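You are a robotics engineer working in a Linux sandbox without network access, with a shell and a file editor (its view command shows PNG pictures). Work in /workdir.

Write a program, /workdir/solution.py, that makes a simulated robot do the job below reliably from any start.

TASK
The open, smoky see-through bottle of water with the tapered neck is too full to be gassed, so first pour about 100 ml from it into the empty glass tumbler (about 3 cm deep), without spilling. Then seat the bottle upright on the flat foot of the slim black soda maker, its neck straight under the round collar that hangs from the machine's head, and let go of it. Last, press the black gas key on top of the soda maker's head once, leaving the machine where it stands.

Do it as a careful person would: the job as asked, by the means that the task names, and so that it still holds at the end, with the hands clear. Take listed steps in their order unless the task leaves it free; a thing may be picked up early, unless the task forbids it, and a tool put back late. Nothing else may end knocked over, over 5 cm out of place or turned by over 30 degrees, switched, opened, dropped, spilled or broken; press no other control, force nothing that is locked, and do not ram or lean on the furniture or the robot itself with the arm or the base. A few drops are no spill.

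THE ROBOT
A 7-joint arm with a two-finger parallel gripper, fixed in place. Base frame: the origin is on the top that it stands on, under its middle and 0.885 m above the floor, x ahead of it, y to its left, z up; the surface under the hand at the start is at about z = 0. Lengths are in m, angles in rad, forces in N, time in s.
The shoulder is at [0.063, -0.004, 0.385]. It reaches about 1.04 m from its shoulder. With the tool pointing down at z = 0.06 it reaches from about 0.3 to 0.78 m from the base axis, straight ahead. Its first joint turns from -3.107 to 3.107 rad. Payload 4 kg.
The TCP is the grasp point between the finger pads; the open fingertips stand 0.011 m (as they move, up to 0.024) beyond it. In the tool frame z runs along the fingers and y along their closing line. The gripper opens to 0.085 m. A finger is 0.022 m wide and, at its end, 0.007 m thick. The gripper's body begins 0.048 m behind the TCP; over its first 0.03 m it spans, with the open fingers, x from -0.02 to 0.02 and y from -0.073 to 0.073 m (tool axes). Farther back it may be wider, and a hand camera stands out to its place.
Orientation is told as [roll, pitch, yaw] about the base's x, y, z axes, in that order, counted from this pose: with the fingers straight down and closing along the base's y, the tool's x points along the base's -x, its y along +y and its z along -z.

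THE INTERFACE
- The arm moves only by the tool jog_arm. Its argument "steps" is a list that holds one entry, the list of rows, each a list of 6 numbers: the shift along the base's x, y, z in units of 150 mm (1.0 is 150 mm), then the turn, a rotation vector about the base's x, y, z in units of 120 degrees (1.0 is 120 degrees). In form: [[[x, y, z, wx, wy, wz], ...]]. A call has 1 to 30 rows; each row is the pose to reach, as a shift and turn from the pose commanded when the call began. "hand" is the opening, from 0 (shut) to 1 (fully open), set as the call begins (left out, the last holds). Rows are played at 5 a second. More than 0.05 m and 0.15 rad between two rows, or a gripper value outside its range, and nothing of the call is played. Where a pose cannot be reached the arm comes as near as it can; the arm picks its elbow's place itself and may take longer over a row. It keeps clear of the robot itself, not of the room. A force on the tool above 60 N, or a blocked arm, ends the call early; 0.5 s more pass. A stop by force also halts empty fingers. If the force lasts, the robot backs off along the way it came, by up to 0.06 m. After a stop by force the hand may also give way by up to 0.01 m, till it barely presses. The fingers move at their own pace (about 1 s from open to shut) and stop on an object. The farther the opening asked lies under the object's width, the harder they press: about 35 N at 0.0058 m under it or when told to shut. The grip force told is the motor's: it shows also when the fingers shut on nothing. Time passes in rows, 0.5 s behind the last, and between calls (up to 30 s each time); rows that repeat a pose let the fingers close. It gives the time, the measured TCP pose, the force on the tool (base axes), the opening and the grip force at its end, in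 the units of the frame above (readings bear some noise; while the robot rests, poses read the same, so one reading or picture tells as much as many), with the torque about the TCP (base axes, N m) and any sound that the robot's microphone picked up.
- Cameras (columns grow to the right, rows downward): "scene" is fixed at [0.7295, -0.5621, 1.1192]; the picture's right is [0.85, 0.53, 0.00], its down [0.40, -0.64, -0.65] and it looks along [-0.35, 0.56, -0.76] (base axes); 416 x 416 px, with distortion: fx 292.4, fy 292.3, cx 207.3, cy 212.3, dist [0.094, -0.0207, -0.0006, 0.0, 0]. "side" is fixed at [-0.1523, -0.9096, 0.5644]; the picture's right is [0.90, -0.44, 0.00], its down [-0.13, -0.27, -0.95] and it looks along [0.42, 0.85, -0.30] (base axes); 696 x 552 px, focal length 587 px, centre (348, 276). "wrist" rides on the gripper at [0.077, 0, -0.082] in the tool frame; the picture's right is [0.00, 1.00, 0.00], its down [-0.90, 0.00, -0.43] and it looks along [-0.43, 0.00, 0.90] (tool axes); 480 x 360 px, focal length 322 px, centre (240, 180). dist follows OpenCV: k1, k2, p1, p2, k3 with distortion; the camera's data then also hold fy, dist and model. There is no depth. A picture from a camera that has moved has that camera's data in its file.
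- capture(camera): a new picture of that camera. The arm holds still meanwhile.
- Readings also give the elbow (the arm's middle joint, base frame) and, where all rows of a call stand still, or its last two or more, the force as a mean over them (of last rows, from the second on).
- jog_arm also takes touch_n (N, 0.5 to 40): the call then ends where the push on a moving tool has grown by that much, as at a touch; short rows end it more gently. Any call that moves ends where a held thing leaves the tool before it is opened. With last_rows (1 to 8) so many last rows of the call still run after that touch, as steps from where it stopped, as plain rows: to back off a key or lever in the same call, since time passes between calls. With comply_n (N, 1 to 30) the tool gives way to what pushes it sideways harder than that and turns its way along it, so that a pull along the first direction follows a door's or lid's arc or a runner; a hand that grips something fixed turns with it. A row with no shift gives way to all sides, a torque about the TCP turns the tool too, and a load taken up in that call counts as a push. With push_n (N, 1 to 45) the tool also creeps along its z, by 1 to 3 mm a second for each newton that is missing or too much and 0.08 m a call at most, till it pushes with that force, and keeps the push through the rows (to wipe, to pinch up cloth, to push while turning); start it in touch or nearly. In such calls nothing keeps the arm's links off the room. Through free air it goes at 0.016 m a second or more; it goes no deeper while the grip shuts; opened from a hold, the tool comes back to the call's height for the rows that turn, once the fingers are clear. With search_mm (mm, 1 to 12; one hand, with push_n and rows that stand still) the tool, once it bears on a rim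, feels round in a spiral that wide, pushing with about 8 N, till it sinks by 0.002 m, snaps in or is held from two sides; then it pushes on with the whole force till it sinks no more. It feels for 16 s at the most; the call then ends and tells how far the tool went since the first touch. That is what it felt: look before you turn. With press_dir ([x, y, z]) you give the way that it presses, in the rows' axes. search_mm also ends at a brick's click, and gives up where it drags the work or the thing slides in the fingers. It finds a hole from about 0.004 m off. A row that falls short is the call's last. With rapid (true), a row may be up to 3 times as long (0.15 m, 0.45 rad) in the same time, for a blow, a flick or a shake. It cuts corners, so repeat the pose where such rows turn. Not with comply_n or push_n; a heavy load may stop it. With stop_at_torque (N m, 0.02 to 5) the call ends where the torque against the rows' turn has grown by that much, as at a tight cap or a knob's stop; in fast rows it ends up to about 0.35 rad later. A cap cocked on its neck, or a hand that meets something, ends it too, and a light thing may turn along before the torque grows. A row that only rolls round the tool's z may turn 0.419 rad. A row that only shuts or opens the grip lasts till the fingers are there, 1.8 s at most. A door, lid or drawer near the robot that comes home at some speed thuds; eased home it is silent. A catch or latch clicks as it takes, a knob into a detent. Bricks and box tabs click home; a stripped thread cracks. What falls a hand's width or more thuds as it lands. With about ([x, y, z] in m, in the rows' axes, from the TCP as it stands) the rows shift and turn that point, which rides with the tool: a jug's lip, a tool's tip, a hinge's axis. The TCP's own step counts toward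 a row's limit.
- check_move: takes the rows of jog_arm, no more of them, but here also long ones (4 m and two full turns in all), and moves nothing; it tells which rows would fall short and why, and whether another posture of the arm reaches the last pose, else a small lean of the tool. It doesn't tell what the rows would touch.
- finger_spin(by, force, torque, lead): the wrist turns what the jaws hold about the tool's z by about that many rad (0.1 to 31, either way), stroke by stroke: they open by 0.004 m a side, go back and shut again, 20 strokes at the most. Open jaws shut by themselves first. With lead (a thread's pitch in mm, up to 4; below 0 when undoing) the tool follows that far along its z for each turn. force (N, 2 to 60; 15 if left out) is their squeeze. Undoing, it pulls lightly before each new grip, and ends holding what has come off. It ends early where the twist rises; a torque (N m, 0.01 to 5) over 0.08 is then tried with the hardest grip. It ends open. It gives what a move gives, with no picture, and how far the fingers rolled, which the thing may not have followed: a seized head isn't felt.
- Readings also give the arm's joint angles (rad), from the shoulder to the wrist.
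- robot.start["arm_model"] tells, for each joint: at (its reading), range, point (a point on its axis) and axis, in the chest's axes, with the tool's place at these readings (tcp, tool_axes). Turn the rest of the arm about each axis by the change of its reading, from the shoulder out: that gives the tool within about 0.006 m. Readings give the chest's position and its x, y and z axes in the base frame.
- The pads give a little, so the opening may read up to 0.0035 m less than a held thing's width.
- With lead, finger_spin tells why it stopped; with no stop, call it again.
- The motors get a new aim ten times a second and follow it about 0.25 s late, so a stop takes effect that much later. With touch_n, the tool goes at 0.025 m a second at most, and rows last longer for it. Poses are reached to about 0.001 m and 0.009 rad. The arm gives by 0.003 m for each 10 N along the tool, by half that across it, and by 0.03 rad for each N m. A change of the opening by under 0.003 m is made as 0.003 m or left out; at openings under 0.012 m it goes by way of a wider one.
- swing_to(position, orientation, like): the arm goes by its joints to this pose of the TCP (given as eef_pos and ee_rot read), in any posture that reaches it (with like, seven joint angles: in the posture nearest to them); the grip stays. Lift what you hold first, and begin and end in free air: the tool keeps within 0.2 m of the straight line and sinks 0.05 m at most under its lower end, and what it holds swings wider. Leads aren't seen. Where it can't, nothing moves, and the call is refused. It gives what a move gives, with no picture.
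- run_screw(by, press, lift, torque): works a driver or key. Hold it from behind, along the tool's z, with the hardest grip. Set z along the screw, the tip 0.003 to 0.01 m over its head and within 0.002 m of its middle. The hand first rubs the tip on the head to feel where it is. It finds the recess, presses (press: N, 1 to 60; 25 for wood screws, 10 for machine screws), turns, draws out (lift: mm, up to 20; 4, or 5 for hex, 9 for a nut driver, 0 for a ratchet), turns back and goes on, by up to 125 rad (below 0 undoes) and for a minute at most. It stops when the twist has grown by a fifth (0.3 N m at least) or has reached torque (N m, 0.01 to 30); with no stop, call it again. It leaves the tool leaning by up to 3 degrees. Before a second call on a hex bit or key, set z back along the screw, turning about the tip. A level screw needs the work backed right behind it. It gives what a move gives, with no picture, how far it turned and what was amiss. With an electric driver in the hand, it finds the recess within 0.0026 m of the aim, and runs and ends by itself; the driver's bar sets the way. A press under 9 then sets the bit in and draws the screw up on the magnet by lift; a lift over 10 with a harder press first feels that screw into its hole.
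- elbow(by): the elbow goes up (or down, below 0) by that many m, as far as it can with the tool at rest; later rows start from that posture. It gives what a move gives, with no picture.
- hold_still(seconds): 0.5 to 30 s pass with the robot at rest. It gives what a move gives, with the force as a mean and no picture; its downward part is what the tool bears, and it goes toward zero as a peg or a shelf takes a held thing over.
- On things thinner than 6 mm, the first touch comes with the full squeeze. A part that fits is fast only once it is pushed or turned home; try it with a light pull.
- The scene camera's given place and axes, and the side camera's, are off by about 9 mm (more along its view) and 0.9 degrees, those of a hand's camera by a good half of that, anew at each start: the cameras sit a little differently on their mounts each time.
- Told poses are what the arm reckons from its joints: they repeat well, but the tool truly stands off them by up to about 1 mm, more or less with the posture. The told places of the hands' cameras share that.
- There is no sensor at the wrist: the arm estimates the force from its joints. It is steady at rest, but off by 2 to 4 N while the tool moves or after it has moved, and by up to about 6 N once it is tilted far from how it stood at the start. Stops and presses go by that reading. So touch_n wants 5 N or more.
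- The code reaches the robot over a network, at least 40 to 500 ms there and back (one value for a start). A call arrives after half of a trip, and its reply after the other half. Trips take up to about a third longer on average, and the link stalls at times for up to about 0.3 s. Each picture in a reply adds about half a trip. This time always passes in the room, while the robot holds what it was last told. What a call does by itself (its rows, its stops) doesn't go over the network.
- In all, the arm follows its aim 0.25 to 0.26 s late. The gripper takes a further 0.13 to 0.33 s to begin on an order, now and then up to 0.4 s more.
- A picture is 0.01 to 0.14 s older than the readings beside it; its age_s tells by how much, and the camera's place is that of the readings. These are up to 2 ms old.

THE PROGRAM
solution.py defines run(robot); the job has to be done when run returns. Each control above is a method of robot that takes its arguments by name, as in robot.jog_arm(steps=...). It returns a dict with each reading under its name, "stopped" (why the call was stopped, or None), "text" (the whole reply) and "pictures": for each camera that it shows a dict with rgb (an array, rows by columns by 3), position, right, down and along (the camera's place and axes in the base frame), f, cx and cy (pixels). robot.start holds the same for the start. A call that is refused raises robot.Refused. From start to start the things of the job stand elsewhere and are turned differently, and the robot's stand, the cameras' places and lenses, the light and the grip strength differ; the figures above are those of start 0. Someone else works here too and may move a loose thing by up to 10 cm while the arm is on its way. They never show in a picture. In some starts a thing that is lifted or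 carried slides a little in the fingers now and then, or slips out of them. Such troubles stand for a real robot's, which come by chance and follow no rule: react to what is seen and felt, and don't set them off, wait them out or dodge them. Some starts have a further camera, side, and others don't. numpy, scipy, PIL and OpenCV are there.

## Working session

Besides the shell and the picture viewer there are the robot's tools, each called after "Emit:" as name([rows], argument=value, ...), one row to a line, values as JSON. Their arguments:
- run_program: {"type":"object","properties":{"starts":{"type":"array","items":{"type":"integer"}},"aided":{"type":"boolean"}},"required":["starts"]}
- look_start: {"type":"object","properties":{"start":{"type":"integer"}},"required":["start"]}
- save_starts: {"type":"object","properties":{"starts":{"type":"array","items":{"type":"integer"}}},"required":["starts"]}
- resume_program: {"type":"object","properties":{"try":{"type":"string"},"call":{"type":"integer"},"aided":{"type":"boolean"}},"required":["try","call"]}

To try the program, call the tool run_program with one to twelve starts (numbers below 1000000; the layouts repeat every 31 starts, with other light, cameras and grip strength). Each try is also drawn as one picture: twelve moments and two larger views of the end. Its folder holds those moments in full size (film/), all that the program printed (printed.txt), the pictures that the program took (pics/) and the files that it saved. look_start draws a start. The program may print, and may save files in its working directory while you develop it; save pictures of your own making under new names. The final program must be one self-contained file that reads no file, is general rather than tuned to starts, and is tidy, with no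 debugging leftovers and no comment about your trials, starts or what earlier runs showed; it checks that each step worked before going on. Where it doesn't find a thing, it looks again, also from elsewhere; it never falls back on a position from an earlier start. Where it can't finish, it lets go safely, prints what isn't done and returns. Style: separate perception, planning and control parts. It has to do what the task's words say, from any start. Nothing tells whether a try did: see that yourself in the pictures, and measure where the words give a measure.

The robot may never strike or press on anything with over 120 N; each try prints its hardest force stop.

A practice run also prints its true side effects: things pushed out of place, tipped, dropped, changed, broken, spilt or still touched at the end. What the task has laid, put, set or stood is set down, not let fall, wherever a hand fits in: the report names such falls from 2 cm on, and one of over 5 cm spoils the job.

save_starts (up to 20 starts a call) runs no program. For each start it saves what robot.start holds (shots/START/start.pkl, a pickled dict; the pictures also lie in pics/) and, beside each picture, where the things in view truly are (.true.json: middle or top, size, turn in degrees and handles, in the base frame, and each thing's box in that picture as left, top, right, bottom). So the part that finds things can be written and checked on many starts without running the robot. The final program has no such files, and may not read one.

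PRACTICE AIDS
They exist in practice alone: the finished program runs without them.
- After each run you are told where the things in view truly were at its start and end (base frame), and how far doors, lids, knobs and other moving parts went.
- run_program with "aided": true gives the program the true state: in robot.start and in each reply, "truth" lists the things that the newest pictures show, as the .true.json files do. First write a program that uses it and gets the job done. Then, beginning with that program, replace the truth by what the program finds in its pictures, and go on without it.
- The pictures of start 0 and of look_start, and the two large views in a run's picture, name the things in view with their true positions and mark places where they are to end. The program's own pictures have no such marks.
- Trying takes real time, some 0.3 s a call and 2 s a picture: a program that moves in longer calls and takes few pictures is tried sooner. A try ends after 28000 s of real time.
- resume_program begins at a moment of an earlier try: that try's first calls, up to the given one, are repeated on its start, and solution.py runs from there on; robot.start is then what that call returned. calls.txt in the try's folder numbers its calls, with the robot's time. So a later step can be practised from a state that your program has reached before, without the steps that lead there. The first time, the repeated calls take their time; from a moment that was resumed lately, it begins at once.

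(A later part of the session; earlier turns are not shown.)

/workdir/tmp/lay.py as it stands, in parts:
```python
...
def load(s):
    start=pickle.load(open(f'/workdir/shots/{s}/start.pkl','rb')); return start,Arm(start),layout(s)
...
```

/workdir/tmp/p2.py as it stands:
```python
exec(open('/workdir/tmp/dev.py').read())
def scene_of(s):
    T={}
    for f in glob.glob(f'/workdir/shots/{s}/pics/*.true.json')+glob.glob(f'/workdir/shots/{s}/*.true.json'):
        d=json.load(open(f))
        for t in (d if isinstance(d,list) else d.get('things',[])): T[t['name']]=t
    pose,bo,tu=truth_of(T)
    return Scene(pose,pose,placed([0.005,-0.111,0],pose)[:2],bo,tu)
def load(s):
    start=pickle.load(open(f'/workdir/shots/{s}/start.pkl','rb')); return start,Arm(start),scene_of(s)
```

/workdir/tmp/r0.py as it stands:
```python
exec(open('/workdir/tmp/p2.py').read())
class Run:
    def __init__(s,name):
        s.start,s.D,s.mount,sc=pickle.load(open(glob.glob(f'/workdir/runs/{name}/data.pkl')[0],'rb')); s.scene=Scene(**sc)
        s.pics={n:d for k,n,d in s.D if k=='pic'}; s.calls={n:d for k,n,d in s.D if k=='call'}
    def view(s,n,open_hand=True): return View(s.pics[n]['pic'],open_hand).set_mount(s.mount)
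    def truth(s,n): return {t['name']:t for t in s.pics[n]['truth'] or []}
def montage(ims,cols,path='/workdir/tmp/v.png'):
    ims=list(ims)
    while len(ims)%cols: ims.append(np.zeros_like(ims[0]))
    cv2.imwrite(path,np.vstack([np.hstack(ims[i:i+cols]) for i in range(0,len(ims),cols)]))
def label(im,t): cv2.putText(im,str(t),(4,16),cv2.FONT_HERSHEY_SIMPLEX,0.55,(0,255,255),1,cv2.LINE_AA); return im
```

View /workdir/tmp/v.png

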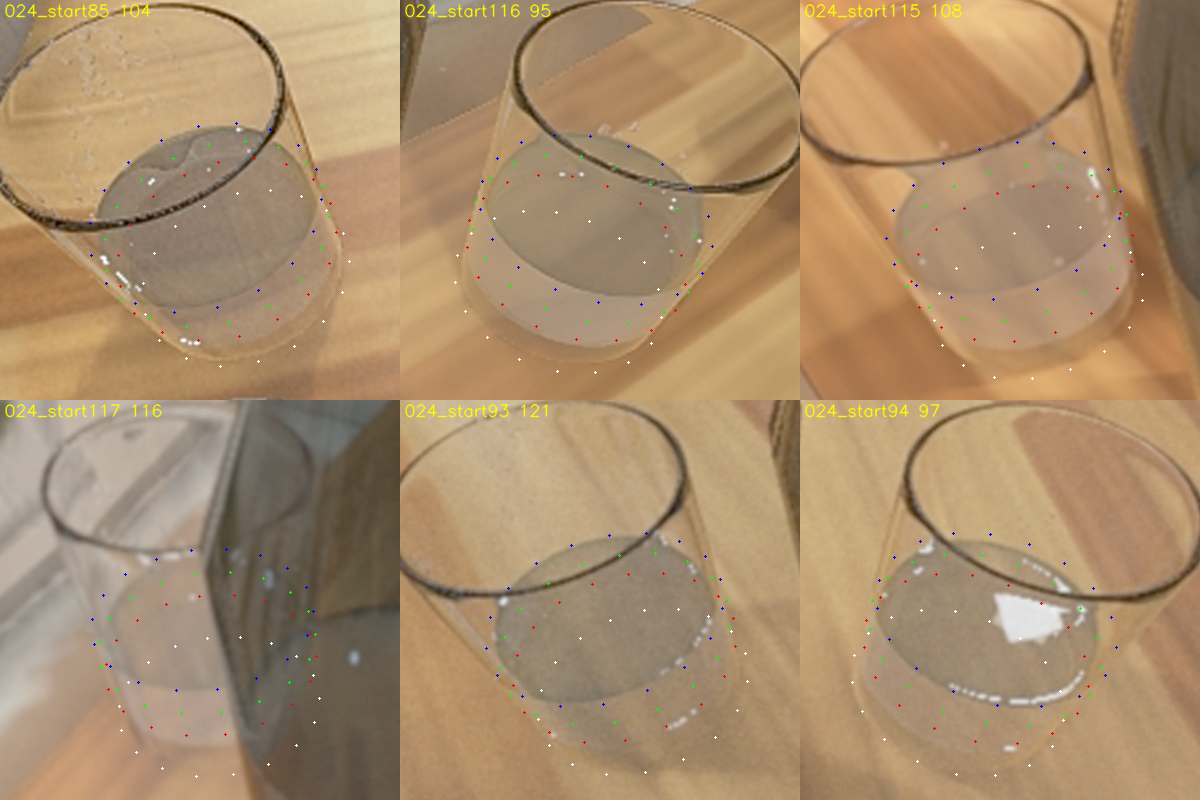

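```bash
cd /workdir && python build.py && cp solution.py tmp/final_024.py && awk 'length>120' solution.py | wc -l && python -m pyflakes solution.py 2>&1 | head; grep -n "print(\|open(\|truth" solution.py; sed -n 288,304p src/c_see.py; cat src/d_plan.py | sed -n 1,290p
```

```text
0
python3.13: No module named pyflakes
1969:            print(f"Not done: {', '.join(name for name, _, _ in steps[done:])} ({trouble}).")
            view.set_mount(guess)
        gaps = [(one.on_plane(a) - other.on_plane(b))[:, :2].ravel() / 0.0008 for one, a, other, b in tracks]
        edges = ((fingers.project(points) - found) * across).sum(1) * (contrast > 0.15) / (0.25 * reach)
        return np.concatenate(gaps + [edges, guess / spread])

    stages = [(14, 2, 40), (4, 1, 10), (2, 0, 3)] if mount is None else [(3, 0, 5), (2, 0, 3)]
    mount = np.zeros(6) if mount is None else mount
    for gate, levels, reach in stages:
        for view in views + [fingers]:
            view.set_mount(mount)
        tracks = table_tracks(views, gate, levels)
        found, across, contrast = match_edges(fingers, points, normals, reach)
        for loss in ("soft_l1", "cauchy"):
            mount = least_squares(misses, mount, loss=loss, x_scale=spread).x
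    return mount


# ---------------------------------------------------------------------------
# Planning
# ---------------------------------------------------------------------------

CEILING = 1.05


class Arm:
    """Kinematics, for many postures at once."""

    def __init__(self, start):
        model, chest = start["arm_model"], np.array(start["chest position"])
        self.at = np.array(model["at"])
        self.low, self.high = np.array(model["range"]).T
        self.points = np.array(model["point"]) + chest
        self.axes = unit(np.array(model["axis"]))
        self.tcp = np.array(model["tcp"]) + chest
        self.tool = turn(rotvec_of(np.array(model["tool_axes"]).T))
        self.cross = np.cross(np.eye(3), self.axes[:, None])

    def forward(self, q):
        """The TCP, the tool's axes, and a point and the direction of each joint's axis."""
        change = np.atleast_2d(q) - self.at
        count = len(change)
        rot, shift = np.tile(np.eye(3), (count, 1, 1)), np.zeros((count, 3))
        points, axes = np.empty((count, 7, 3)), np.empty((count, 7, 3))
        for i, cross in enumerate(self.cross):
            points[:, i], axes[:, i] = rot @ self.points[i] + shift, rot @ self.axes[i]
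            angle = change[:, i, None, None]
            rot = rot @ (np.eye(3) + np.sin(angle) * cross + (1 - np.cos(angle)) * (cross @ cross))
            shift = points[:, i] - rot @ self.points[i]
        return rot @ self.tcp + shift, rot @ self.tool, points, axes

    def follow(self, q, position, axes, rounds=3):
        """Reaches poses by the least joint motion, as the robot's own jog does."""
        q = np.atleast_2d(q)
        for _ in range(rounds):
            tcp, tool, points, joints = self.forward(q)
            jacobian = np.concatenate([np.cross(joints, tcp[:, None] - points), joints], 2)
            error = np.concatenate([position - tcp, rotvec_of(axes @ tool.transpose(0, 2, 1))], 1)
            gram = jacobian.transpose(0, 2, 1) @ jacobian + 1e-4 * np.eye(6)
            step = (jacobian @ np.linalg.solve(gram, error[..., None]))[..., 0]
            q = q + step * np.minimum(1.0, 0.5 / (np.abs(step).max(1, keepdims=True) + 1e-9))
        return q, np.linalg.norm(error, axis=1) < 2e-3

    def solve(self, position, axes, rng, tries):
        """Postures for each of the poses, and the number of the pose that each one reaches."""
        which = np.repeat(np.arange(len(position)), tries)
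        wrist = position[which] - 0.31 * axes[which, :, 2]
        seeds = rng.normal([0, 0.7, 0, 1.7, 0, 0, 0], [0, 0.4, 0.9, 0.3, 1.0, 0.9, 1.0], (len(which), 7))
        seeds[:, 0] = np.arctan2(wrist[:, 1], wrist[:, 0] - self.points[0, 0]) + 0.7 * seeds[:, 2]
        q, reached = self.follow(seeds, position[which], axes[which], rounds=18)
        q = wrap(q)
        good = reached & (self.room(q) > 0.12)
        return q[good], which[good]

    def room(self, q):
        """How far the joints are from their ends; the straight elbow counts as one."""
        ends = np.minimum(q - self.low, self.high - q)
        return np.minimum(ends.min(-1), q[..., 3] - 0.25)


def distance_to(solids, points):
    """Signed distance from each point to the nearest of the solids."""
    x, y, z = (points[..., i].astype(np.float32) for i in range(3))
    nearest = np.full(x.shape, 9.0, np.float32)
    for cx, cy, yaw, half_x, half_y, rounding, bottom, top in np.array(solids, np.float32).reshape(-1, 8):
        dx, dy = x - cx, y - cy
        a = np.abs(dx * np.cos(yaw) + dy * np.sin(yaw)) - half_x
        b = np.abs(dy * np.cos(yaw) - dx * np.sin(yaw)) - half_y
        level = np.hypot(np.maximum(a, 0), np.maximum(b, 0)) + np.minimum(np.maximum(a, b), 0) - rounding
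        height = np.maximum(bottom - z, z - top)
        outside = np.hypot(np.maximum(level, 0), np.maximum(height, 0))
        nearest = np.minimum(nearest, outside + np.minimum(np.maximum(level, height), 0))
    return nearest


@dataclass
class Space:
    """What a motion has to keep clear of.

    The hand is meant to come close to the `taken` solids and its load to the `served` ones;
    the `ground` solids count for the load alone.
    """
    arm: Arm
    solids: list
    opening: float = FULL_OPENING
    load: np.ndarray = field(default_factory=lambda: np.zeros((0, 4)))
    taken: list = field(default_factory=list)
    served: list = field(default_factory=list)
    ground: list = field(default_factory=list)

    def gaps(self, q):
        """The least gaps of the hand, the load and the arm's two links (0.015 m less), and the hand's height."""
        tcp, tool, points, _ = self.arm.forward(q)
        shoulder, upper_arm = points[:, 1, None], (points[:, 3] - points[:, 1])[:, None]
        fixed, gaps, heights = self.solids + STAND_SOLIDS, [], []
        for balls, solids in ((hand_balls(self.opening), self.served), (self.load, self.ground)):
            centres = tcp[:, None] + balls[:, :3] @ tool.transpose(0, 2, 1)
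            share = np.clip(((centres - shoulder) * upper_arm).sum(2) / (upper_arm ** 2).sum(2), 0, 1)
            gap = np.min([distance_to(fixed + BASE_COLUMN + solids, centres), CEILING - centres[..., 2],
                          np.linalg.norm(centres - shoulder - share[..., None] * upper_arm, axis=2) - 0.062], 0)
            gaps.append((gap - balls[:, 3]).min(1, initial=1.0))
            heights.append((centres[..., 2] - balls[:, 3]).min(1, initial=1.0))
        for a, b, balls, own in ((1, 3, UPPER_ARM, []), (3, 5, FOREARM, BASE_COLUMN)):
            share, radius = np.array(balls).T
            centres = points[:, a, None] + share[:, None] * (points[:, b] - points[:, a])[:, None]
            gap = np.minimum(distance_to(fixed + self.taken + self.served + own, centres), centres[..., 2])
            gaps.append((gap - radius).min(1) - 0.015)
        return np.array(gaps + heights[:1])

    def clearance(self, q):
        return self.gaps(q).min(0)

    def track(self, q, position, axes, least=0.008):
        """Follows paths (n, steps) from n postures. Gives the last postures and each path's risk."""
        q, alive, worst = q.copy(), np.arange(len(q)), np.zeros((6, len(q)))
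        risk = np.full(len(q), np.inf)
        least = np.minimum(least, self.gaps(q) - 0.002) if len(q) else least
        for step in range(position.shape[1]):
            if not len(alive):
                break
            before = q[alive]
            q[alive], reached = self.arm.follow(before, position[alive, step], axes[alive, step])
            gaps, room = self.gaps(q[alive]), self.arm.room(q[alive])
            now = np.vstack([np.exp(-gaps / 0.015), np.exp(-room / 0.12) * 3]) * 4
            worst[:, alive] = np.maximum(worst[:, alive], now) + now / position.shape[1]
            smooth = np.abs(q[alive] - before).max(1) < 0.45
            alive = alive[reached & smooth & (gaps > least[:, alive]).all(0) & (room > 0.1)]
        risk[alive] = worst[:, alive].sum(0)
        return q, risk


def joint_line(a, b, step=0.04):
    return np.linspace(a, b, int(np.abs(b - a).max() / step) + 2)


def line_check(space, start, goal):
    """A test for straight joint motions on the way from start to goal.

    They keep clear of the solids, and above a bottle wherever it may stand; near their ends, as far as these do.
    """
    ends = space.gaps(np.array([start, goal])) - 0.004
    margins = np.array([0.035, 0.035, 0.025, 0.025, BOTTLE_HEIGHT + 0.015])[:, None]

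    def free(a, b):
        line = joint_line(a, b)
        near_ends = [ends[:, k, None] + 0.04 * np.abs(line - end).max(1) for k, end in enumerate((start, goal))]
        return bool((space.gaps(line) > np.minimum(margins, np.minimum(*near_ends))).all())
    return free


def joint_route(space, start, goal, rng):
    """Postures that lead from start to goal by straight, free joint motions, or None."""
    free = line_check(space, start, goal)

    def grow(tree, toward, reach):
        nearest = int(np.argmin([np.linalg.norm(node - toward) for node, _ in tree]))
        way = toward - tree[nearest][0]
        node = tree[nearest][0] + way * min(1.0, reach / (np.linalg.norm(way) + 1e-9))
        if not free(tree[nearest][0], node):
            return None
        tree.append((node, nearest))
        return node

    def branch(tree):
        nodes, index = [], len(tree) - 1
        while index is not None:
            nodes.append(tree[index][0])
            index = tree[index][1]
        return nodes

    if free(start, goal):
        return [start, goal]
    trees = [[(start, None)], [(goal, None)]]
    for round_ in range(900):
        one, other = trees[round_ % 2], trees[1 - round_ % 2]
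        sample = start + rng.random() * (goal - start) + rng.normal(0, 0.25 + round_ / 500, 7)
        node = grow(one, np.clip(sample, space.arm.low + 0.4, space.arm.high - 0.15), 0.7)
        if node is not None and grow(other, node, np.inf) is not None:
            break
    else:
        return None
    route = branch(trees[0])[::-1] + branch(trees[1])[1:]
    for _ in range(80):
        dense = np.vstack([joint_line(a, b, 0.2)[:-1] for a, b in zip(route, route[1:])] + [goal])
        corners = [k for k, q in enumerate(dense) if any(np.array_equal(q, node) for node in route)]
        i, j = np.sort(rng.choice(len(dense), 2, replace=False))
        if any(i < k < j for k in corners) and free(dense[i], dense[j]):
            route = [dense[k] for k in sorted({i, j, *corners}) if not i < k < j]
    return route


def swing_stops(arm, route):
    """Cuts a route into swings so short that the robot takes each one straight."""
    def pieces(a, b):
        tcp = arm.forward(np.linspace(a, b, 9))[0]
        bow = np.linalg.norm(tcp - np.linspace(tcp[0], tcp[-1], 9), axis=1).max()
        sag = min(tcp[0, 2], tcp[-1, 2]) - tcp[:, 2].min()
        if bow < 0.08 and sag < 0.02 and np.abs(b - a).max() < 1.6:
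            return [b]
        return pieces(a, (a + b) / 2) + pieces((a + b) / 2, b)
    return [stop for a, b in zip(route, route[1:]) for stop in pieces(a, b)]


def way_up(space, q, height):
    """The posture straight above q with the TCP at that height, or as near to it as is free; None if there is none."""
    tcp, tool = (part[0] for part in space.arm.forward(q)[:2])
    lifts = (height - tcp[2]) * np.array([1.0, 0.7, 0.4])
    position = tcp + lifts[:, None, None] * np.linspace(0, 1, 8)[:, None] * UP
    tops, risks = space.track(np.tile(q, (3, 1)), position, np.tile(tool, (3, 8, 1, 1)))
    free = np.isfinite(risks) & (lifts > 0.02)
    return tops[np.argmax(free)] if free.any() else None


def camera_poses(target, azimuths, dips, distances):
    """Tool poses from which the hand's camera looks at the target."""
    azimuth, dip, distance = np.array(list(itertools.product(azimuths, dips, distances))).T
    axes = tool_axes(azimuth, dip - CAMERA_DIP)
    return target - distance[:, None] * tool_axes(azimuth, dip)[..., 2] - axes @ CAMERA_PLACE, axes


def route_to_any(space, start, position, axes, rng, cost=0.0, margin=0.03):
    """A route to the handiest of these tool poses, and that pose's number."""
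    q, which = space.arm.solve(position, axes, rng, max(6, 200 // len(position)))
    near, reached = space.arm.follow(np.tile(start, (len(position), 1)), position, axes, rounds=25)
    reached &= space.arm.room(near) > 0.12
    q, which = np.vstack([q, near[reached]]), np.r_[which, np.flatnonzero(reached)]
    if len(q):
        gap = space.clearance(q)
        price = (np.broadcast_to(cost, len(position))[which] + 0.15 * np.linalg.norm(q - start, axis=1)
                 + 0.1 * np.abs(q[:, [2, 4, 6]]).sum(1) - 10 * np.minimum(gap, 0.07)
                 - 2 * np.minimum(space.arm.room(q), 0.35))
        choice = []
        for k in np.argsort(price):
            if gap[k] > margin and len(choice) < 8 and all(np.abs(q[k] - q[other]).max() > 0.25 for other in choice):
                choice.append(k)
        straight = [k for k in choice
                    if price[k] < price[choice[0]] + 0.5 and line_check(space, start, q[k])(start, q[k])]
        for k in straight + choice[:3]:
            route = joint_route(space, start, q[k], rng)
            if route is not None:
                return route, which[k]
    raise Trouble("no free way to that pose")


# Handling the bottle. A place is (x, y, height of its base, azimuth of the hand).

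CARRY_HEIGHT = 0.015
APPROACH, APPROACH_RISE, APPROACH_PITCH = 0.11, 0.05, rad(15)
POUR_DISTANCE = 0.12
SEAT_RUN = 0.115
RELEASE_OPENING = 0.081


@dataclass(frozen=True)
class Grip:
    """A hold on the upright bottle: the TCP's height on it, the hand's pitch, and how far its axis lies ahead."""
    height: float
    pitch: float
    ahead: float

    def poses(self, places):
        azimuth = places[..., 3]
        return places[..., :3] + self.height * UP - self.ahead * heading(azimuth), tool_axes(azimuth, self.pitch)

    def approach(self, places, distances):
        """The open hand's poses so far before each place: the farther, the higher and steeper, to spare the wrist."""
        share, azimuth = np.asarray(distances) / APPROACH, places[..., 3, None]
        back = share[:, None] * (APPROACH_RISE * UP - APPROACH * heading(azimuth))
        return self.poses(places)[0][..., None, :] + back, tool_axes(azimuth, self.pitch + share * APPROACH_PITCH)

    def frame(self, tcp, tool):
        """The middle of the held bottle's base, and its axes."""
        axes = tool @ tool_axes(0.0, self.pitch).T
        return tcp + axes @ [self.ahead, 0.0, -self.height], axes

    def place(self, tcp, tool):
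        base, axes = self.frame(tcp, tool)
        return np.r_[base, np.arctan2(axes[1, 0], axes[0, 0])]

    def shifted(self, shift):
        return Grip(self.height - shift[2], np.clip(self.pitch - shift[3], rad(8), rad(30)), self.ahead + shift[0])

    def space(self, arm, scene, *served):
        """The space for the hand with the bottle in it."""
        z = np.array([0.02, 0.05, 0.08, 0.11, 0.135, 0.16, 0.185, 0.21])
        centres = np.c_[np.full(len(z), self.ahead), np.zeros(len(z)), z - self.height] @ tool_axes(0.0, self.pitch)
        return Space(arm, scene.solids_but("bottle", *served), RELEASE_OPENING,
                     np.c_[centres, bottle_radius(z) + 0.003], served=scene.solids(*served),
```

```bash
cd /workdir && sed -n 290,533p src/d_plan.py
```

```text
                     np.c_[centres, bottle_radius(z) + 0.003], served=scene.solids(*served),
                     ground=[] if served else unfit_ground(scene.station))


POURING_GRIP = Grip(0.083, rad(13), 0.003)  # at the tilted bottle's centre of mass
CARRYING_GRIP = Grip(0.1, rad(18), 0.003)  # keeps the wrist above the tumbler
SEATING_GRIP = Grip(0.1, rad(18), 0.007)  # keeps the knuckles short of the canister


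def at_height(places, z):
    return places * [1, 1, 0, 1] + [0, 0, z, 0]


@dataclass
class Starts:
    """Ways to take the bottle: postures before and at the grasp, the lifted bottle's places, their risks."""
    before: np.ndarray
    holding: np.ndarray
    places: np.ndarray
    risks: np.ndarray


@dataclass
class Goals:
    """Places to carry the bottle to in a grip, and the tool's path that follows at each through its own space."""
    grip: Grip
    places: np.ndarray
    costs: np.ndarray
    position: np.ndarray
    axes: np.ndarray
    space: Space
    least: float = 0.008
    risks: np.ndarray = None

    def rated(self, rng):
        """The goals with the least risk of each one's path in any posture."""
        q, which = self.space.arm.solve(self.position[:, 0], self.axes[:, 0], rng, max(6, 600 // len(self.places)))
        free = self.space.clearance(q) > self.least
        risks = np.full(len(self.places), np.inf)
        np.minimum.at(risks, which[free], self.follow(q[free], which[free]))
        return replace(self, risks=risks)

    def follow(self, q, which):
        return self.space.track(q, self.position[which], self.axes[which], self.least)[1]


@dataclass
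class Carry:
    """The posture before the grasp (None: as the arm stands), the grip, and the places to carry the bottle through."""
    before: np.ndarray
    grip: Grip
    places: np.ndarray
    cost: float

    @property
    def span(self):
        return np.linalg.norm(np.ptp(self.places[:, :2], axis=0))


def grasp_starts(arm, scene, grip, q, rng, azimuth=None):
    """All ways to take the standing bottle; with an azimuth, only the way on from posture q."""
    anew = azimuth is None
    azimuth = np.arange(-np.pi, np.pi, rad(5)) if anew else np.array([azimuth])
    places = np.c_[np.tile(on_table(scene.bottle), (len(azimuth), 1)), azimuth]
    position, axes = grip.approach(places, np.linspace(APPROACH, 0.0, 6))
    space = Space(arm, scene.solids_but("bottle"), taken=scene.solids("bottle"))
    before, which = arm.solve(position[:, 0], axes[:, 0], rng, 24) if anew else (q[None], np.array([0]))
    if anew:
        free = space.clearance(before) > 0.012
        before, which = before[free], which[free]
    holding, risks = space.track(before, position[which], axes[which], least=0.005)
    risks += 0.15 * np.linalg.norm(before - q, axis=1)
    good = np.isfinite(risks)
    return Starts(before[good], holding[good], at_height(places[which[good]], CARRY_HEIGHT), risks[good])


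def plan_carry(space, starts, goals, rng, samples=900):
    """The least risky way from one of the starts to one of the goals, low over the table; None if there is none."""
    if not len(starts.places) or not np.isfinite(goals.risks + goals.costs).any():
        return None
    ways = goals.places - starts.places[:, None]
    ways[..., 3] = wrap(ways[..., 3])
    prior = (starts.risks[:, None] + goals.risks + goals.costs + 0.7 * np.abs(ways[..., 3])
             + 2 * np.linalg.norm(ways[..., :2], axis=2)).ravel()
    best, share = None, np.linspace(0.0, 1.0, 33)[:, None]
    for warmth in (0.5, 1.2, 3.0, 6.0):
        weight = np.exp((prior.min() - prior) / warmth)
        start, goal = np.divmod(rng.choice(len(prior), samples, p=weight / weight.sum()), len(goals.places))
        bows = rng.normal(0, [0.1, 0.1, 0.0, 0.35], (2, samples, 4)) * rng.uniform(-0.3, 1.5, (samples, 1)).clip(0)
        places = (starts.places[start, None] + share * ways[start, goal][:, None]
                  + np.sin(np.pi * share) * bows[0][:, None] + 0.3 * np.sin(2 * np.pi * share) * bows[1][:, None])
        q, costs = space.track(starts.holding[start], *goals.grip.poses(places))
        on = np.flatnonzero(np.isfinite(costs))
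        costs[on] += goals.follow(q[on], goal[on])
        costs += (starts.risks[start] + goals.costs[goal]
                  + np.linalg.norm(np.diff(places, axis=1) * [4, 4, 4, 0.8], axis=2).sum(1))
        k = int(np.argmin(costs))
        if np.isfinite(costs[k]) and (best is None or costs[k] < best.cost):
            best = Carry(starts.before[start[k]], goals.grip, places[k], costs[k])
        if best is not None and best.cost < prior.min() + 2.5 + 2 * warmth:
            break
    return best


def way_out(space, q, grip, place):
    """The open hand's poses from posture q away from the bottle; higher or cut short, if that keeps the arm clearer."""
    tcp, tool = (part[0] for part in space.arm.forward(q)[:2])
    end, end_axes = (part[0] for part in grip.approach(place, [APPROACH]))
    reach, lift = np.array(list(itertools.product((1.0, 0.5), (0.0, 0.03, 0.08)))).T
    share = reach[:, None, None] * np.linspace(0.0, 1.0, 13)[1:, None]
    position = tcp + share * (end - tcp) + lift[:, None, None] * np.minimum(4 * share, 1) * UP
    axes = turn(share.reshape(-1, 1) * rotvec_of(end_axes @ tool.T)).reshape(*position.shape, 3) @ tool
    q, gaps = np.tile(q, (len(position), 1)), np.full(len(position), 0.008)
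    for step in range(position.shape[1]):
        q, reached = space.arm.follow(q, position[:, step], axes[:, step])
        gaps = np.minimum(gaps, np.where(reached & (space.arm.room(q) > 0), space.clearance(q), -0.1))
    best = np.argmax(gaps - 0.05 * lift + 0.012 * reach)
    return position[best], axes[best]


def standing_room(scene, points):
    """The gap around the bottle if it stood at these points."""
    solids = scene.solids_but("bottle") + STAND_SOLIDS + unfit_ground(scene.station)
    return distance_to(solids, points) - BODY_RADIUS


def detours(scene, places, step=0.01):
    """How much longer than a straight line the bottle's way to each place is, through wide gaps only."""
    grid = table_grid(step, CARRY_HEIGHT)
    wide, way = standing_room(scene, grid) > 0.025, np.zeros(grid.shape[:2])
    reached = np.linalg.norm(grid[..., :2] - scene.bottle, axis=2) < 0.04
    for k in range(130):
        reached = ndimage.binary_dilation(reached, ndimage.generate_binary_structure(2, 1 + k % 2), mask=wide)
        way += step * ~reached
    columns, rows = np.rint((places[:, :2] - grid[0, 0, :2]) / step).astype(int).T
    way = ndimage.minimum_filter(way, 7)[rows, columns]
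    return np.maximum(way - np.linalg.norm(places[:, :2] - scene.bottle, axis=1), 0.0)


def stretches(places):
    """Cuts a carry so short that a bottle which slips onto the table is not dragged over before the next look."""
    steps = np.diff(places, axis=0)
    lengthwise = np.abs((steps[:, :3] * heading(places[1:, 3])).sum(1)) / 0.04
    way = np.r_[0, np.cumsum(np.maximum(lengthwise, np.linalg.norm(steps * [1, 1, 1, 0.2], axis=1) / 0.15) + 1e-6)]
    at = np.linspace(0, way[-1], 6 * int(way[-1] + 1) + 1)[1:]
    return np.column_stack([np.interp(at, way, axis) for axis in places.T]).reshape(-1, 6, 4)


def standing_goals(arm, scene, places, costs, rng):
    """Places where the bottle is set down, to be taken anew from any side."""
    leaving = CARRYING_GRIP.approach(at_height(places, 0.0), np.linspace(0.0, APPROACH, 5))
    return Goals(CARRYING_GRIP, places, costs, *leaving, Space(arm, scene.solids_but("bottle"))).rated(rng)


def retreat_goals(arm, scene, stops, rng):
    """The places that the bottle was taken from on its way here."""
    places = at_height(np.array(stops), CARRY_HEIGHT)
    away = np.linalg.norm(places[:, :2] - scene.bottle, axis=1) > 0.04
    return standing_goals(arm, scene, places, np.where(away, 0.0, np.inf), rng)


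def staging_goals(arm, scene, goals, rng, count=500):
    """Places at or near the handiest of the goals."""
    total = goals.risks + goals.costs
    weight = (1 + total - total.min()) ** -2.0
    which = rng.choice(len(total), count, p=weight / weight.sum())
    offsets = rng.normal(0, 1, (count, 2)) * rng.choice([0.0, 0.0, 0.04, 0.12, 0.25], (count, 1))
    turns = rng.uniform(-np.pi, np.pi, count) * np.sqrt(rng.random(count))
    places = goals.places[which] + np.c_[offsets, np.zeros(count), turns]
    costs = total[which] + 40 * np.linalg.norm(offsets, axis=1) + 0.5 * np.abs(turns)
    return standing_goals(arm, scene, places, costs, rng)


# Pouring.

def water_volume(level):
    z = np.linspace(BOTTLE_WALL, level, 200)
    return 1e6 * np.pi * np.mean((bottle_radius(z) - BOTTLE_WALL) ** 2) * np.ptp(z)


def kept_volume(tilt):
    """What stays in the bottle at this tilt."""
    z = np.linspace(BOTTLE_WALL, BOTTLE_HEIGHT, 400)
    radius = bottle_radius(z) - BOTTLE_WALL
    shore = np.clip((radius[-1] - (BOTTLE_HEIGHT - z) / np.tan(tilt)) / radius, -1, 1)
    return 1e6 * np.mean(radius ** 2 * (np.arccos(shore) - shore * np.sqrt(1 - shore ** 2))) * np.ptp(z)


def tilt_keeping(volume):
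    return brentq(lambda tilt: kept_volume(tilt) - np.clip(volume, 200, 640), rad(5), rad(95))


def pour_poses(grip, places, tumbler, tilts):
    """The tool's poses while the bottle tilts from its places till its lip is over the tumbler."""
    ahead, tilts = unit((on_table(tumbler) - places[:, :3]) * [1, 1, 0])[:, None], np.asarray(tilts)
    spin = turn((np.cross(UP, ahead) * tilts[:, None]).reshape(-1, 3)).reshape(len(places), -1, 3, 3)
    share = np.sin(np.pi / 2 * np.minimum(tilts / rad(55), 1.0))[:, None]
    upright_lip = places[:, None, :3] + NECK_RADIUS * ahead + BOTTLE_HEIGHT * UP
    lip = (1 - share) * upright_lip + share * (on_table(tumbler) + 0.004 * ahead)
    over_table = CARRY_HEIGHT + BOTTLE_HEIGHT * np.cos(tilts) + (BODY_RADIUS - NECK_RADIUS) * np.sin(tilts)
    lip[..., 2] = np.maximum(over_table, TUMBLER_HEIGHT + 0.022 + 0.055 * np.cos(tilts))
    tcp, tool = grip.poses(places)
    return lip + (spin @ (tcp[:, None] - upright_lip)[..., None])[..., 0], spin @ tool[:, None]


def pour_goals(arm, scene, rng):
    """Places beside the tumbler. Best is to tilt sideways, so that the bottle lies on the lower finger."""
    toward, side = rad(np.array(list(itertools.product(np.arange(0, 360, 6), np.arange(-90, 91, 15))))).T
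    places = np.c_[on_table(scene.tumbler, CARRY_HEIGHT) - POUR_DISTANCE * heading(toward), toward - side]
    standing = standing_room(scene, places[:, :3]) > 0.012
    places, costs = places[standing], 6 * (np.pi / 2 - np.abs(side[standing])) + 12 * detours(scene, places[standing])
    moves = (POURING_GRIP.approach(at_height(places, 0.0), APPROACH * (1 - np.abs(np.linspace(-1, 1, 7)))),
             pour_poses(POURING_GRIP, places, scene.tumbler, rad(np.arange(0, 88, 6.2))))
    return Goals(POURING_GRIP, places, costs, *(np.concatenate(parts, 1) for parts in zip(*moves)),
                 POURING_GRIP.space(arm, scene, "tumbler")).rated(rng)


# Seating the bottle and pressing the key.

def seat_places(maker, azimuth, runs):
    """Places so far short of the seat: high enough for the foot's edge, then low enough for the collar."""
    places = on_table(maker) - np.asarray(runs)[:, None] * heading(maker[2])
    places[:, 2] = FOOT_TOP + np.interp(runs, [0.05, 0.08], [0.004, 0.009])
    return np.c_[places, np.full(len(places), azimuth)]


def seat_goals(arm, scene, rng):
    """Places before the soda maker's foot, from which the hand passes best between the machine's neighbours."""
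    ways = np.array([seat_places(scene.maker, azimuth, np.linspace(SEAT_RUN, 0.0, 12))
                     for azimuth in scene.maker[2] + rad(np.arange(-4.0, 16.0, 0.5))])
    position, axes = SEATING_GRIP.poses(ways)
    balls = hand_balls(RELEASE_OPENING)
    centres = position[:, -1, None] + balls[:, :3] @ axes[:, -1].transpose(0, 2, 1)
    gaps = np.minimum((distance_to(scene.solids_but("bottle"), centres) - balls[:, 3]).min(1), 0.01)
    return Goals(SEATING_GRIP, at_height(ways[:, 0], CARRY_HEIGHT), 3000 * (gaps.max() - gaps), position, axes,
                 SEATING_GRIP.space(arm, scene, "maker"), max(gaps.max() - 0.003, -0.006)).rated(rng)


def key_poses(maker, heights):
    """Tool poses (n, heights) whose shut fingertips' lowest edge lies so high over the gas key, and their costs."""
    azimuth, pitch = np.array(list(itertools.product(maker[2] + rad(np.arange(-10, 91, 10)),
                                                     rad([30, 40, 50, 60, 70])))).T
    axes = np.repeat(tool_axes(azimuth, pitch)[:, None], len(heights), 1)
    return placed(KEY_TOP, maker) + np.asarray(heights)[:, None] * UP - axes @ SHUT_TIP, axes, np.abs(pitch - rad(55))
```

Emit:
run_program(starts=[26,27,28,29,30])

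```text
start 26: the program ran to its end; ended at 369 s after 169 calls; force stops 0; side effects: none; picture: runs/025_start26/film.png
truly, at the start (base frame, m): soda bottle middle [0.429, 0.281, 0.111], turned -45.0 degrees; tumbler middle [0.054, 0.366, 0.046], turned -14.0 degrees; soda maker stand top [0.556, 0.61, 0.016], turned -45.0 degrees; soda maker gas key middle [0.574, 0.628, 0.34], slid to -0.0 (shut 0.0, open 0.004)
truly, at the end (base frame, m): soda bottle middle [0.556, 0.609, 0.127], turned -99.0 degrees; tumbler middle [0.054, 0.366, 0.046], turned -14.0 degrees; soda maker stand top [0.557, 0.61, 0.016], turned -45.0 degrees; soda maker gas key middle [0.574, 0.628, 0.34], slid to -0.0 (shut 0.0, open 0.004); ice maker lid middle [0.427, 0.754, 0.407], turned to -0.0 degrees (shut 0.0, open 100.0); soda maker bottle collar middle [0.557, 0.61, 0.269], slid to 0.0 (shut 0.0, open 0.03); coffee canister lid middle [0.638, 0.536, 0.21], turned 135.0 degrees; soda maker middle [0.591, 0.64, 0.19], turned -45.0 degrees; ice maker ice key middle [0.244, 0.866, 0.416], slid to -0.0 (shut 0.0, open 0.004)
truly, parts that move: soda maker gas key slides from 0 (shut) to 4 (open) mm: -0 at the start, -0 to 4 on the way, -0 at the end; ice maker lid turns from 0 (shut) to 100 (open) degrees: -0 at the start, -0 to -0 on the way, -0 at the end; ice maker ice key slides from 0 (shut) to 4 (open) mm: -0 at the start, -0 to -0 on the way, -0 at the end; soda maker bottle collar slides from 0 (shut) to 30 (open) mm: 0 at the start, 0 to 0 on the way, 0 at the end

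start 27: the program ran to its end; ended at 429 s after 174 calls; force stops 0; side effects: none; picture: runs/025_start27/film.png
truly, at the start (base frame, m): soda bottle middle [0.01, -0.266, 0.111], turned -6.0 degrees; tumbler middle [0.274, -0.302, 0.046], turned 122.0 degrees; soda maker stand top [0.038, -0.775, 0.016], turned 180.0 degrees; soda maker gas key middle [0.038, -0.8, 0.34], slid to -0.0 (shut 0.0, open 0.004)
truly, at the end (base frame, m): soda bottle middle [0.04, -0.775, 0.127], turned -68.0 degrees; tumbler middle [0.274, -0.302, 0.046], turned 122.0 degrees; ice maker lid middle [0.232, -0.785, 0.407], turned to -0.0 degrees (shut 0.0, open 100.0); soda maker bottle collar middle [0.038, -0.775, 0.269], slid to 0.0 (shut 0.0, open 0.03); coffee canister lid middle [-0.072, -0.78, 0.21], turned 0.0 degrees; soda maker middle [0.034, -0.82, 0.19], turned 180.0 degrees; ice maker ice key middle [0.44, -0.735, 0.416], slid to -0.0 (shut 0.0, open 0.004); ice maker middle [0.31, -0.785, 0.205], turned -90.0 degrees; coffee canister middle [-0.072, -0.78, 0.1], turned 0.0 degrees
truly, parts that move: soda maker gas key slides from 0 (shut) to 4 (open) mm: -0 at the start, -0 to 4 on the way, -0 at the end; coffee machine lid turns from 0 (shut) to 100 (open) degrees: -0 at the start, -0 to -0 on the way, -0 at the end; ice maker lid turns from 0 (shut) to 100 (open) degrees: -0 at the start, -0 to -0 on the way, -0 at the end; ice maker ice key slides from 0 (shut) to 4 (open) mm: -0 at the start, -0 to -0 on the way, -0 at the end; soda maker bottle collar slides from 0 (shut) to 30 (open) mm: 0 at the start, 0 to 0 on the way, 0 at the end

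start 28: the program ran to its end; ended at 544 s after 224 calls; force stops 0; side effects: none; picture: runs/025_start28/film.png
truly, at the start (base frame, m): soda bottle middle [0.492, 0.441, 0.111], turned 90.0 degrees; tumbler middle [0.007, 0.354, 0.046], turned 125.0 degrees; soda maker stand top [0.556, 0.61, 0.016], turned -45.0 degrees; soda maker gas key middle [0.574, 0.628, 0.34], slid to -0.0 (shut 0.0, open 0.004)
truly, at the end (base frame, m): tumbler middle [0.007, 0.354, 0.046], turned 125.0 degrees; ice maker lid middle [0.427, 0.754, 0.407], turned to -0.0 degrees (shut 0.0, open 100.0); coffee canister lid middle [0.638, 0.536, 0.21], turned 135.0 degrees; soda maker middle [0.591, 0.64, 0.19], turned -45.0 degrees; ice maker ice key middle [0.244, 0.866, 0.416], slid to -0.0 (shut 0.0, open 0.004)
truly, parts that move: soda maker gas key slides from 0 (shut) to 4 (open) mm: -0 at the start, -0 to 4 on the way, -0 at the end; ice maker lid turns from 0 (shut) to 100 (open) degrees: -0 at the start, -0 to -0 on the way, -0 at the end; soda maker bottle collar slides from 0 (shut) to 30 (open) mm: 0 at the start, 0 to 0 on the way, 0 at the end; ice maker ice key slides from 0 (shut) to 4 (open) mm: -0 at the start, -0 to -0 on the way, -0 at the end; coffee machine lid turns from 0 (shut) to 100 (open) degrees: -0 at the start, -0 to -0 on the way, -0 at the end

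start 29: the program ran to its end; ended at 262 s after 123 calls; force stops 0; side effects: none; picture: runs/025_start29/film.png
truly, at the start (base frame, m): soda bottle middle [0.326, 0.286, 0.111], turned -76.0 degrees; tumbler middle [0.245, 0.141, 0.046], turned -141.0 degrees; soda maker stand top [0.556, 0.61, 0.016], turned -45.0 degrees; soda maker gas key middle [0.574, 0.628, 0.34], slid to -0.0 (shut 0.0, open 0.004)
truly, at the end (base frame, m): soda bottle middle [0.558, 0.612, 0.127], turned -156.0 degrees; tumbler middle [0.245, 0.141, 0.046], turned -141.0 degrees; ice maker lid middle [0.427, 0.754, 0.407], turned to -0.0 degrees (shut 0.0, open 100.0); coffee canister lid middle [0.638, 0.536, 0.21], turned 135.0 degrees; soda maker middle [0.591, 0.64, 0.19], turned -45.0 degrees; coffee canister middle [0.638, 0.536, 0.1], turned 135.0 degrees; ice maker middle [0.371, 0.81, 0.205], turned 45.0 degrees
truly, parts that move: soda maker gas key slides from 0 (shut) to 4 (open) mm: -0 at the start, -0 to 4 on the way, -0 at the end; ice maker lid turns from 0 (shut) to 100 (open) degrees: -0 at the start, -0 to -0 on the way, -0 at the end; soda maker bottle collar slides from 0 (shut) to 30 (open) mm: 0 at the start, 0 to 0 on the way, 0 at the end; ice maker ice key slides from 0 (shut) to 4 (open) mm: -0 at the start, -0 to -0 on the way, -0 at the end

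start 30: the program ran to its end; ended at 323 s after 156 calls; force stops 0; side effects: none; picture: runs/025_start30/film.png
truly, at the start (base frame, m): soda bottle middle [0.381, -0.046, 0.111], turned 96.0 degrees; tumbler middle [0.341, -0.321, 0.046], turned 114.0 degrees; soda maker stand top [0.733, 0.151, 0.016], turned -45.0 degrees; soda maker gas key middle [0.751, 0.168, 0.34], slid to -0.0 (shut 0.0, open 0.004); ice maker lid middle [0.603, 0.295, 0.407], turned to -0.0 degrees (shut 0.0, open 100.0); ice maker ice key middle [0.421, 0.407, 0.416], slid to -0.0 (shut 0.0, open 0.004)
truly, at the end (base frame, m): soda bottle middle [0.734, 0.153, 0.127], turned 73.0 degrees; tumbler middle [0.341, -0.321, 0.046], turned 114.0 degrees; soda maker stand top [0.733, 0.151, 0.016], turned -45.0 degrees; soda maker gas key middle [0.751, 0.168, 0.34], slid to -0.0 (shut 0.0, open 0.004); soda maker bottle collar middle [0.733, 0.151, 0.269], slid to 0.0 (shut 0.0, open 0.03); ice maker lid middle [0.603, 0.295, 0.407], turned to -0.0 degrees (shut 0.0, open 100.0); coffee canister lid middle [0.815, 0.076, 0.21], turned 135.0 degrees; soda maker middle [0.768, 0.18, 0.19], turned -45.0 degrees; coffee canister middle [0.815, 0.076, 0.1], turned 135.0 degrees; ice maker middle [0.548, 0.35, 0.205], turned 45.0 degrees; ice maker ice key middle [0.421, 0.407, 0.416], slid to -0.0 (shut 0.0, open 0.004)
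truly, parts that move: soda maker gas key slides from 0 (shut) to 4 (open) mm: -0 at the start, -0 to 4 on the way, -0 at the end; ice maker lid turns from 0 (shut) to 100 (open) degrees: -0 at the start, -0 to -0 on the way, -0 at the end; ice maker ice key slides from 0 (shut) to 4 (open) mm: -0 at the start, -0 to -0 on the way, -0 at the end; coffee machine lid turns from 0 (shut) to 100 (open) degrees: -0 at the start, -0 to -0 on the way, -0 at the end; soda maker bottle collar slides from 0 (shut) to 30 (open) mm: 0 at the start, 0 to 0 on the way, 0 at the end
```

```bash
cd /workdir && ls runs/025_start28 runs/025_start28/film; ls runs/025_start28/pics | head -8; cat runs/025_start*/printed.txt; cat runs/025_start28/pics/$(ls runs/025_start28/pics | grep wrist.json | sed -n 2p); head -20 runs/025_start28/calls.txt | cut -c1-160
```

```text
runs/025_start28:
calls.txt
film
film.png
pics
printed.txt
solution.py

runs/025_start28/film:
00_0s.png
01_37s.png
02_62s.png
03_90s.png
04_120s.png
05_153s.png
06_182s.png
07_236s.png
08_294s.png
09_367s.png
10_459s.png
11_544s.png
000_scene.json
000_scene.png
000_wrist.json
000_wrist.png
002_wrist.json
002_wrist.png
005_wrist.json
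005_wrist.png
{"position": [0.2206, 0.3446, 0.6653], "right": [0.9071, -0.4207, 0.0034], "down": [-0.4202, -0.9055, 0.0593], "along": [-0.022, -0.0552, -0.9982], "f": 321.7, "cx": 240.0, "cy": 180.0, "age_s": 0.024}1 4.9 s swing_to
2 5.1 s capture
3 9.1 s swing_to
4 9.3 s capture
5 12.2 s swing_to
6 12.4 s capture
7 15.7 s swing_to
8 16.0 s capture
9 20.0 s swing_to
10 20.2 s capture
11 24.3 s swing_to
12 24.6 s capture
13 37.4 s swing_to
14 40.9 s swing_to
15 41.1 s capture
16 45.8 s swing_to
17 46.0 s capture
18 51.4 s swing_to
19 53.9 s swing_to
20 56.9 s swing_to
```

View /workdir/runs/025_start28/film.png

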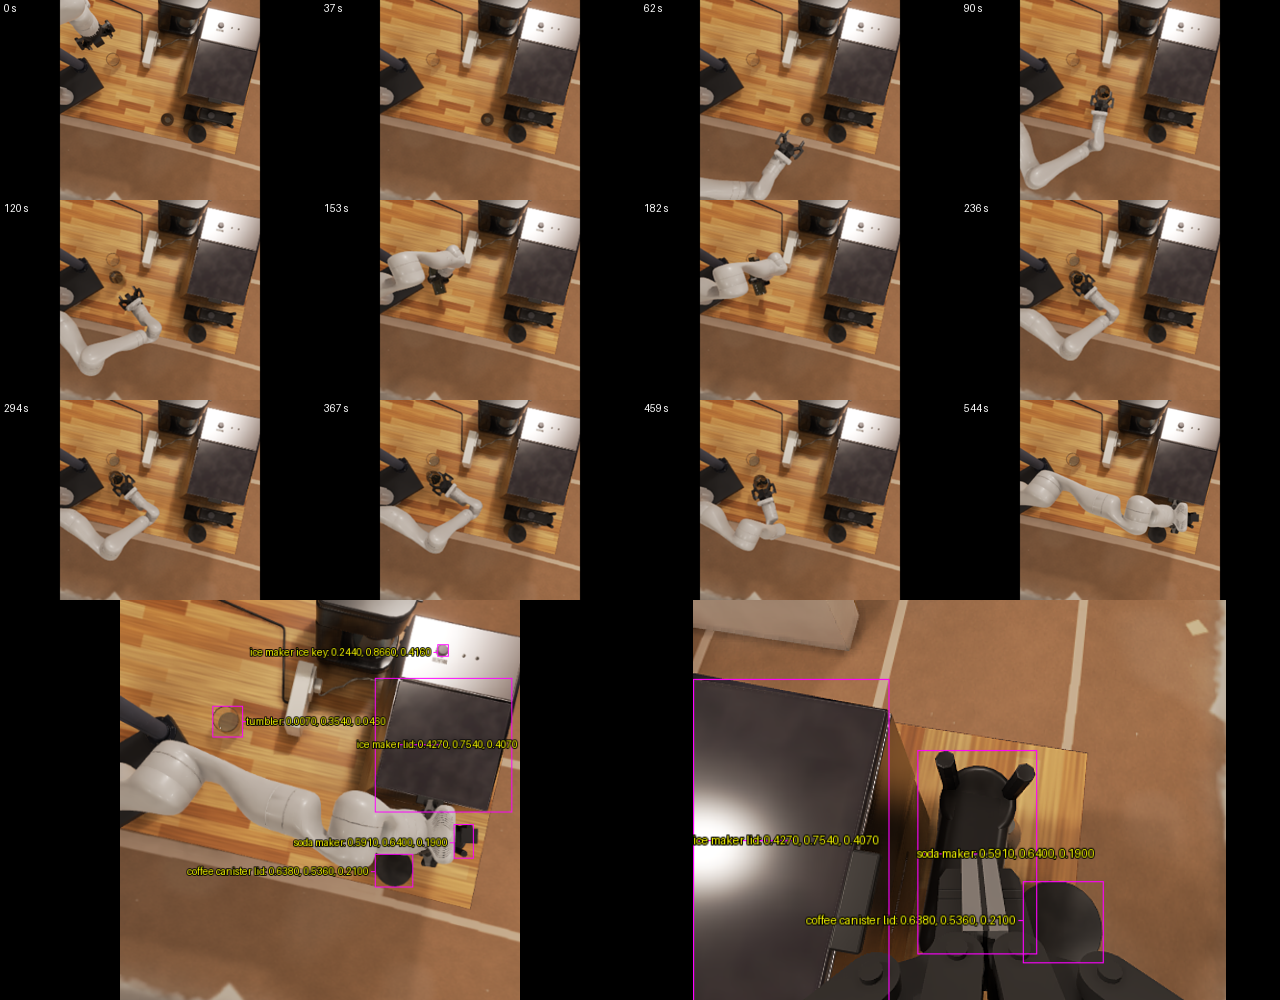

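```bash
cd /workdir && cat > tmp/f1.py <<'E'
"""plain runs: last seated view + tumbler after the pour, with measured water height"""
exec(open('/workdir/tmp/r0.py').read())
import os,re
def pics_of(name):
    P={}
    for f in sorted(glob.glob(f'/workdir/runs/{name}/pics/*_wrist.json')):
        d=json.load(open(f)); d['rgb']=cv2.imread(f[:-4]+'png')[...,::-1].copy(); P[int(os.path.basename(f)[:3])]=d
    return P
def calls_of(name): return [(int(l.split()[0]),float(l.split()[1]),l.split()[3]) for l in open(f'/workdir/runs/{name}/calls.txt') if l[0].isdigit()]
E
cat > tmp/f2.py <<'E'
exec(open('/workdir/tmp/f1.py').read())
name=sys.argv[1]; P=pics_of(name); C={n:t for n,t,_ in calls_of(name)}; a,b=float(sys.argv[2]),float(sys.argv[3])
ims=[label(cv2.resize(np.uint8(255*(P[n]['rgb'][...,::-1]/255.)**0.7),(240,180),interpolation=cv2.INTER_AREA),'%d %.0fs'%(n,C[n])) for n in P if n and a<=C[n]<=b]
montage(ims,6)
E
python tmp/f2.py 025_start28 205 600; awk '{printf "%s:%s:%s ", $1,$2,substr($4,1,1)}' runs/025_start28/calls.txt | cut -c 900-
```

```text
:j 88:211.0:c 89:215.0:j 90:219.7:j 91:221.4:j 92:227.2:h 93:229.7:j 94:229.9:c 95:235.7:j 96:236.6:j 97:236.9:c 98:238.7:c 99:244.3:j 100:244.6:c 101:249.0:j 102:253.6:j 103:255.5:j 104:261.3:h 105:263.8:j 106:264.1:c 107:269.5:j 108:270.4:j 109:270.6:c 110:272.5:c 111:275.2:j 112:277.5:j 113:278.8:j 114:282.3:j 115:282.6:c 116:287.1:j 117:287.3:c 118:291.0:j 119:292.9:j 120:294.0:j 121:294.2:c 122:297.9:j 123:298.1:c 124:300.4:c 125:306.2:j 126:306.5:c 127:310.4:j 128:315.1:j 129:316.4:j 130:322.2:h 131:324.9:j 132:325.1:c 133:330.8:j 134:331.7:j 135:331.9:c 136:333.5:c 137:339.3:j 138:339.6:c 139:343.6:j 140:348.5:j 141:350.1:j 142:355.8:h 143:358.4:j 144:358.6:c 145:364.5:j 146:365.5:j 147:365.8:c 148:367.5:c 149:373.5:j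 150:373.7:c 151:377.7:j 152:382.2:j 153:383.7:j 154:389.4:h 155:392.0:j 156:392.2:c 157:397.9:j 158:398.9:j 159:399.1:c 160:400.8:c 161:403.7:j 162:405.6:j 163:407.0:j 164:410.6:j 165:410.8:c 166:413.7:j 167:415.4:s 168:419.5:s 169:421.9:s 170:424.8:s 171:426.1:s 172:426.4:c 173:430.4:s 174:431.9:s 175:435.8:s 176:439.7:s 177:439.9:c 178:442.6:j 179:442.8:c 180:444.8:j 181:445.1:c 182:448.7:j 183:450.8:j 184:451.9:j 185:452.2:c 186:455.6:j 187:455.8:c 188:459.5:j 189:459.7:c 190:463.9:j 191:464.1:c 192:468.8:j 193:469.0:c 194:474.2:j 195:474.4:c 196:479.3:j 197:479.7:c 198:483.7:j 199:483.9:c 200:488.1:j 201:488.4:c 202:491.8:j 203:492.0:c 204:497.0:j 205:497.3:c 206:502.0:j 207:502.2:c 208:506.4:j 209:506.7:c 210:511.2:j 211:511.5:c 212:515.6:j 213:517.0:j 214:520.6:j 215:521.9:j 216:522.1:c 217:522.9:c 218:527.2:j 219:529.4:j 220:533.0:s 221:535.2:j 222:539.3:j 223:541.5:j 224:544.0:j Traceback (most recent call last):
  File "/workdir/tmp/f2.py", line 3, in <module>
    ims=[label(cv2.resize(np.uint8(255*(P[n]['rgb'][...,::-1]/255.)**0.7),(240,180),interpolation=cv2.INTER_AREA),'%d %.0fs'%(n,C[n])) for n in P if n and a<=C[n]<=b]
                                                                                                                                                              ~^^^
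KeyError: 225
```

View /workdir/tmp/v.png

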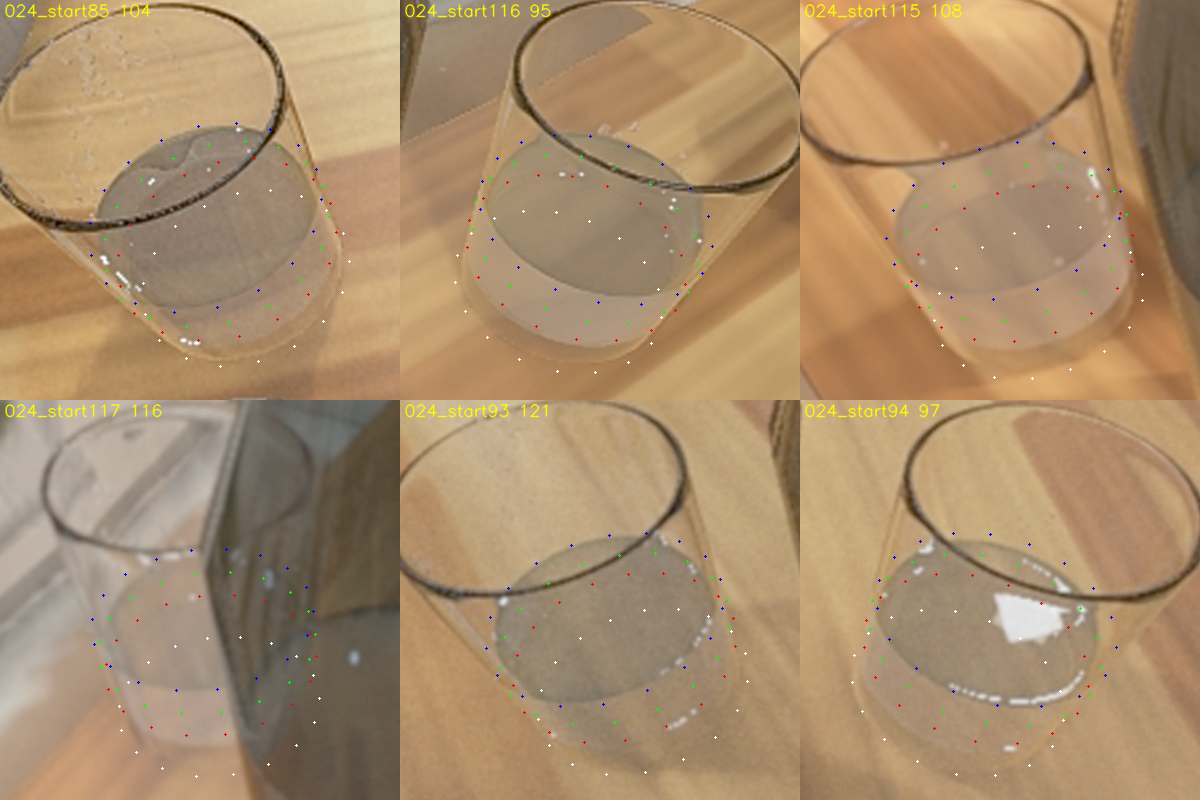

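```bash
cd /workdir && sed -i 's/if n and a<=/if n in C and a<=/' tmp/f2.py && python tmp/f2.py 025_start28 130 600
```

```text
(no output)
```

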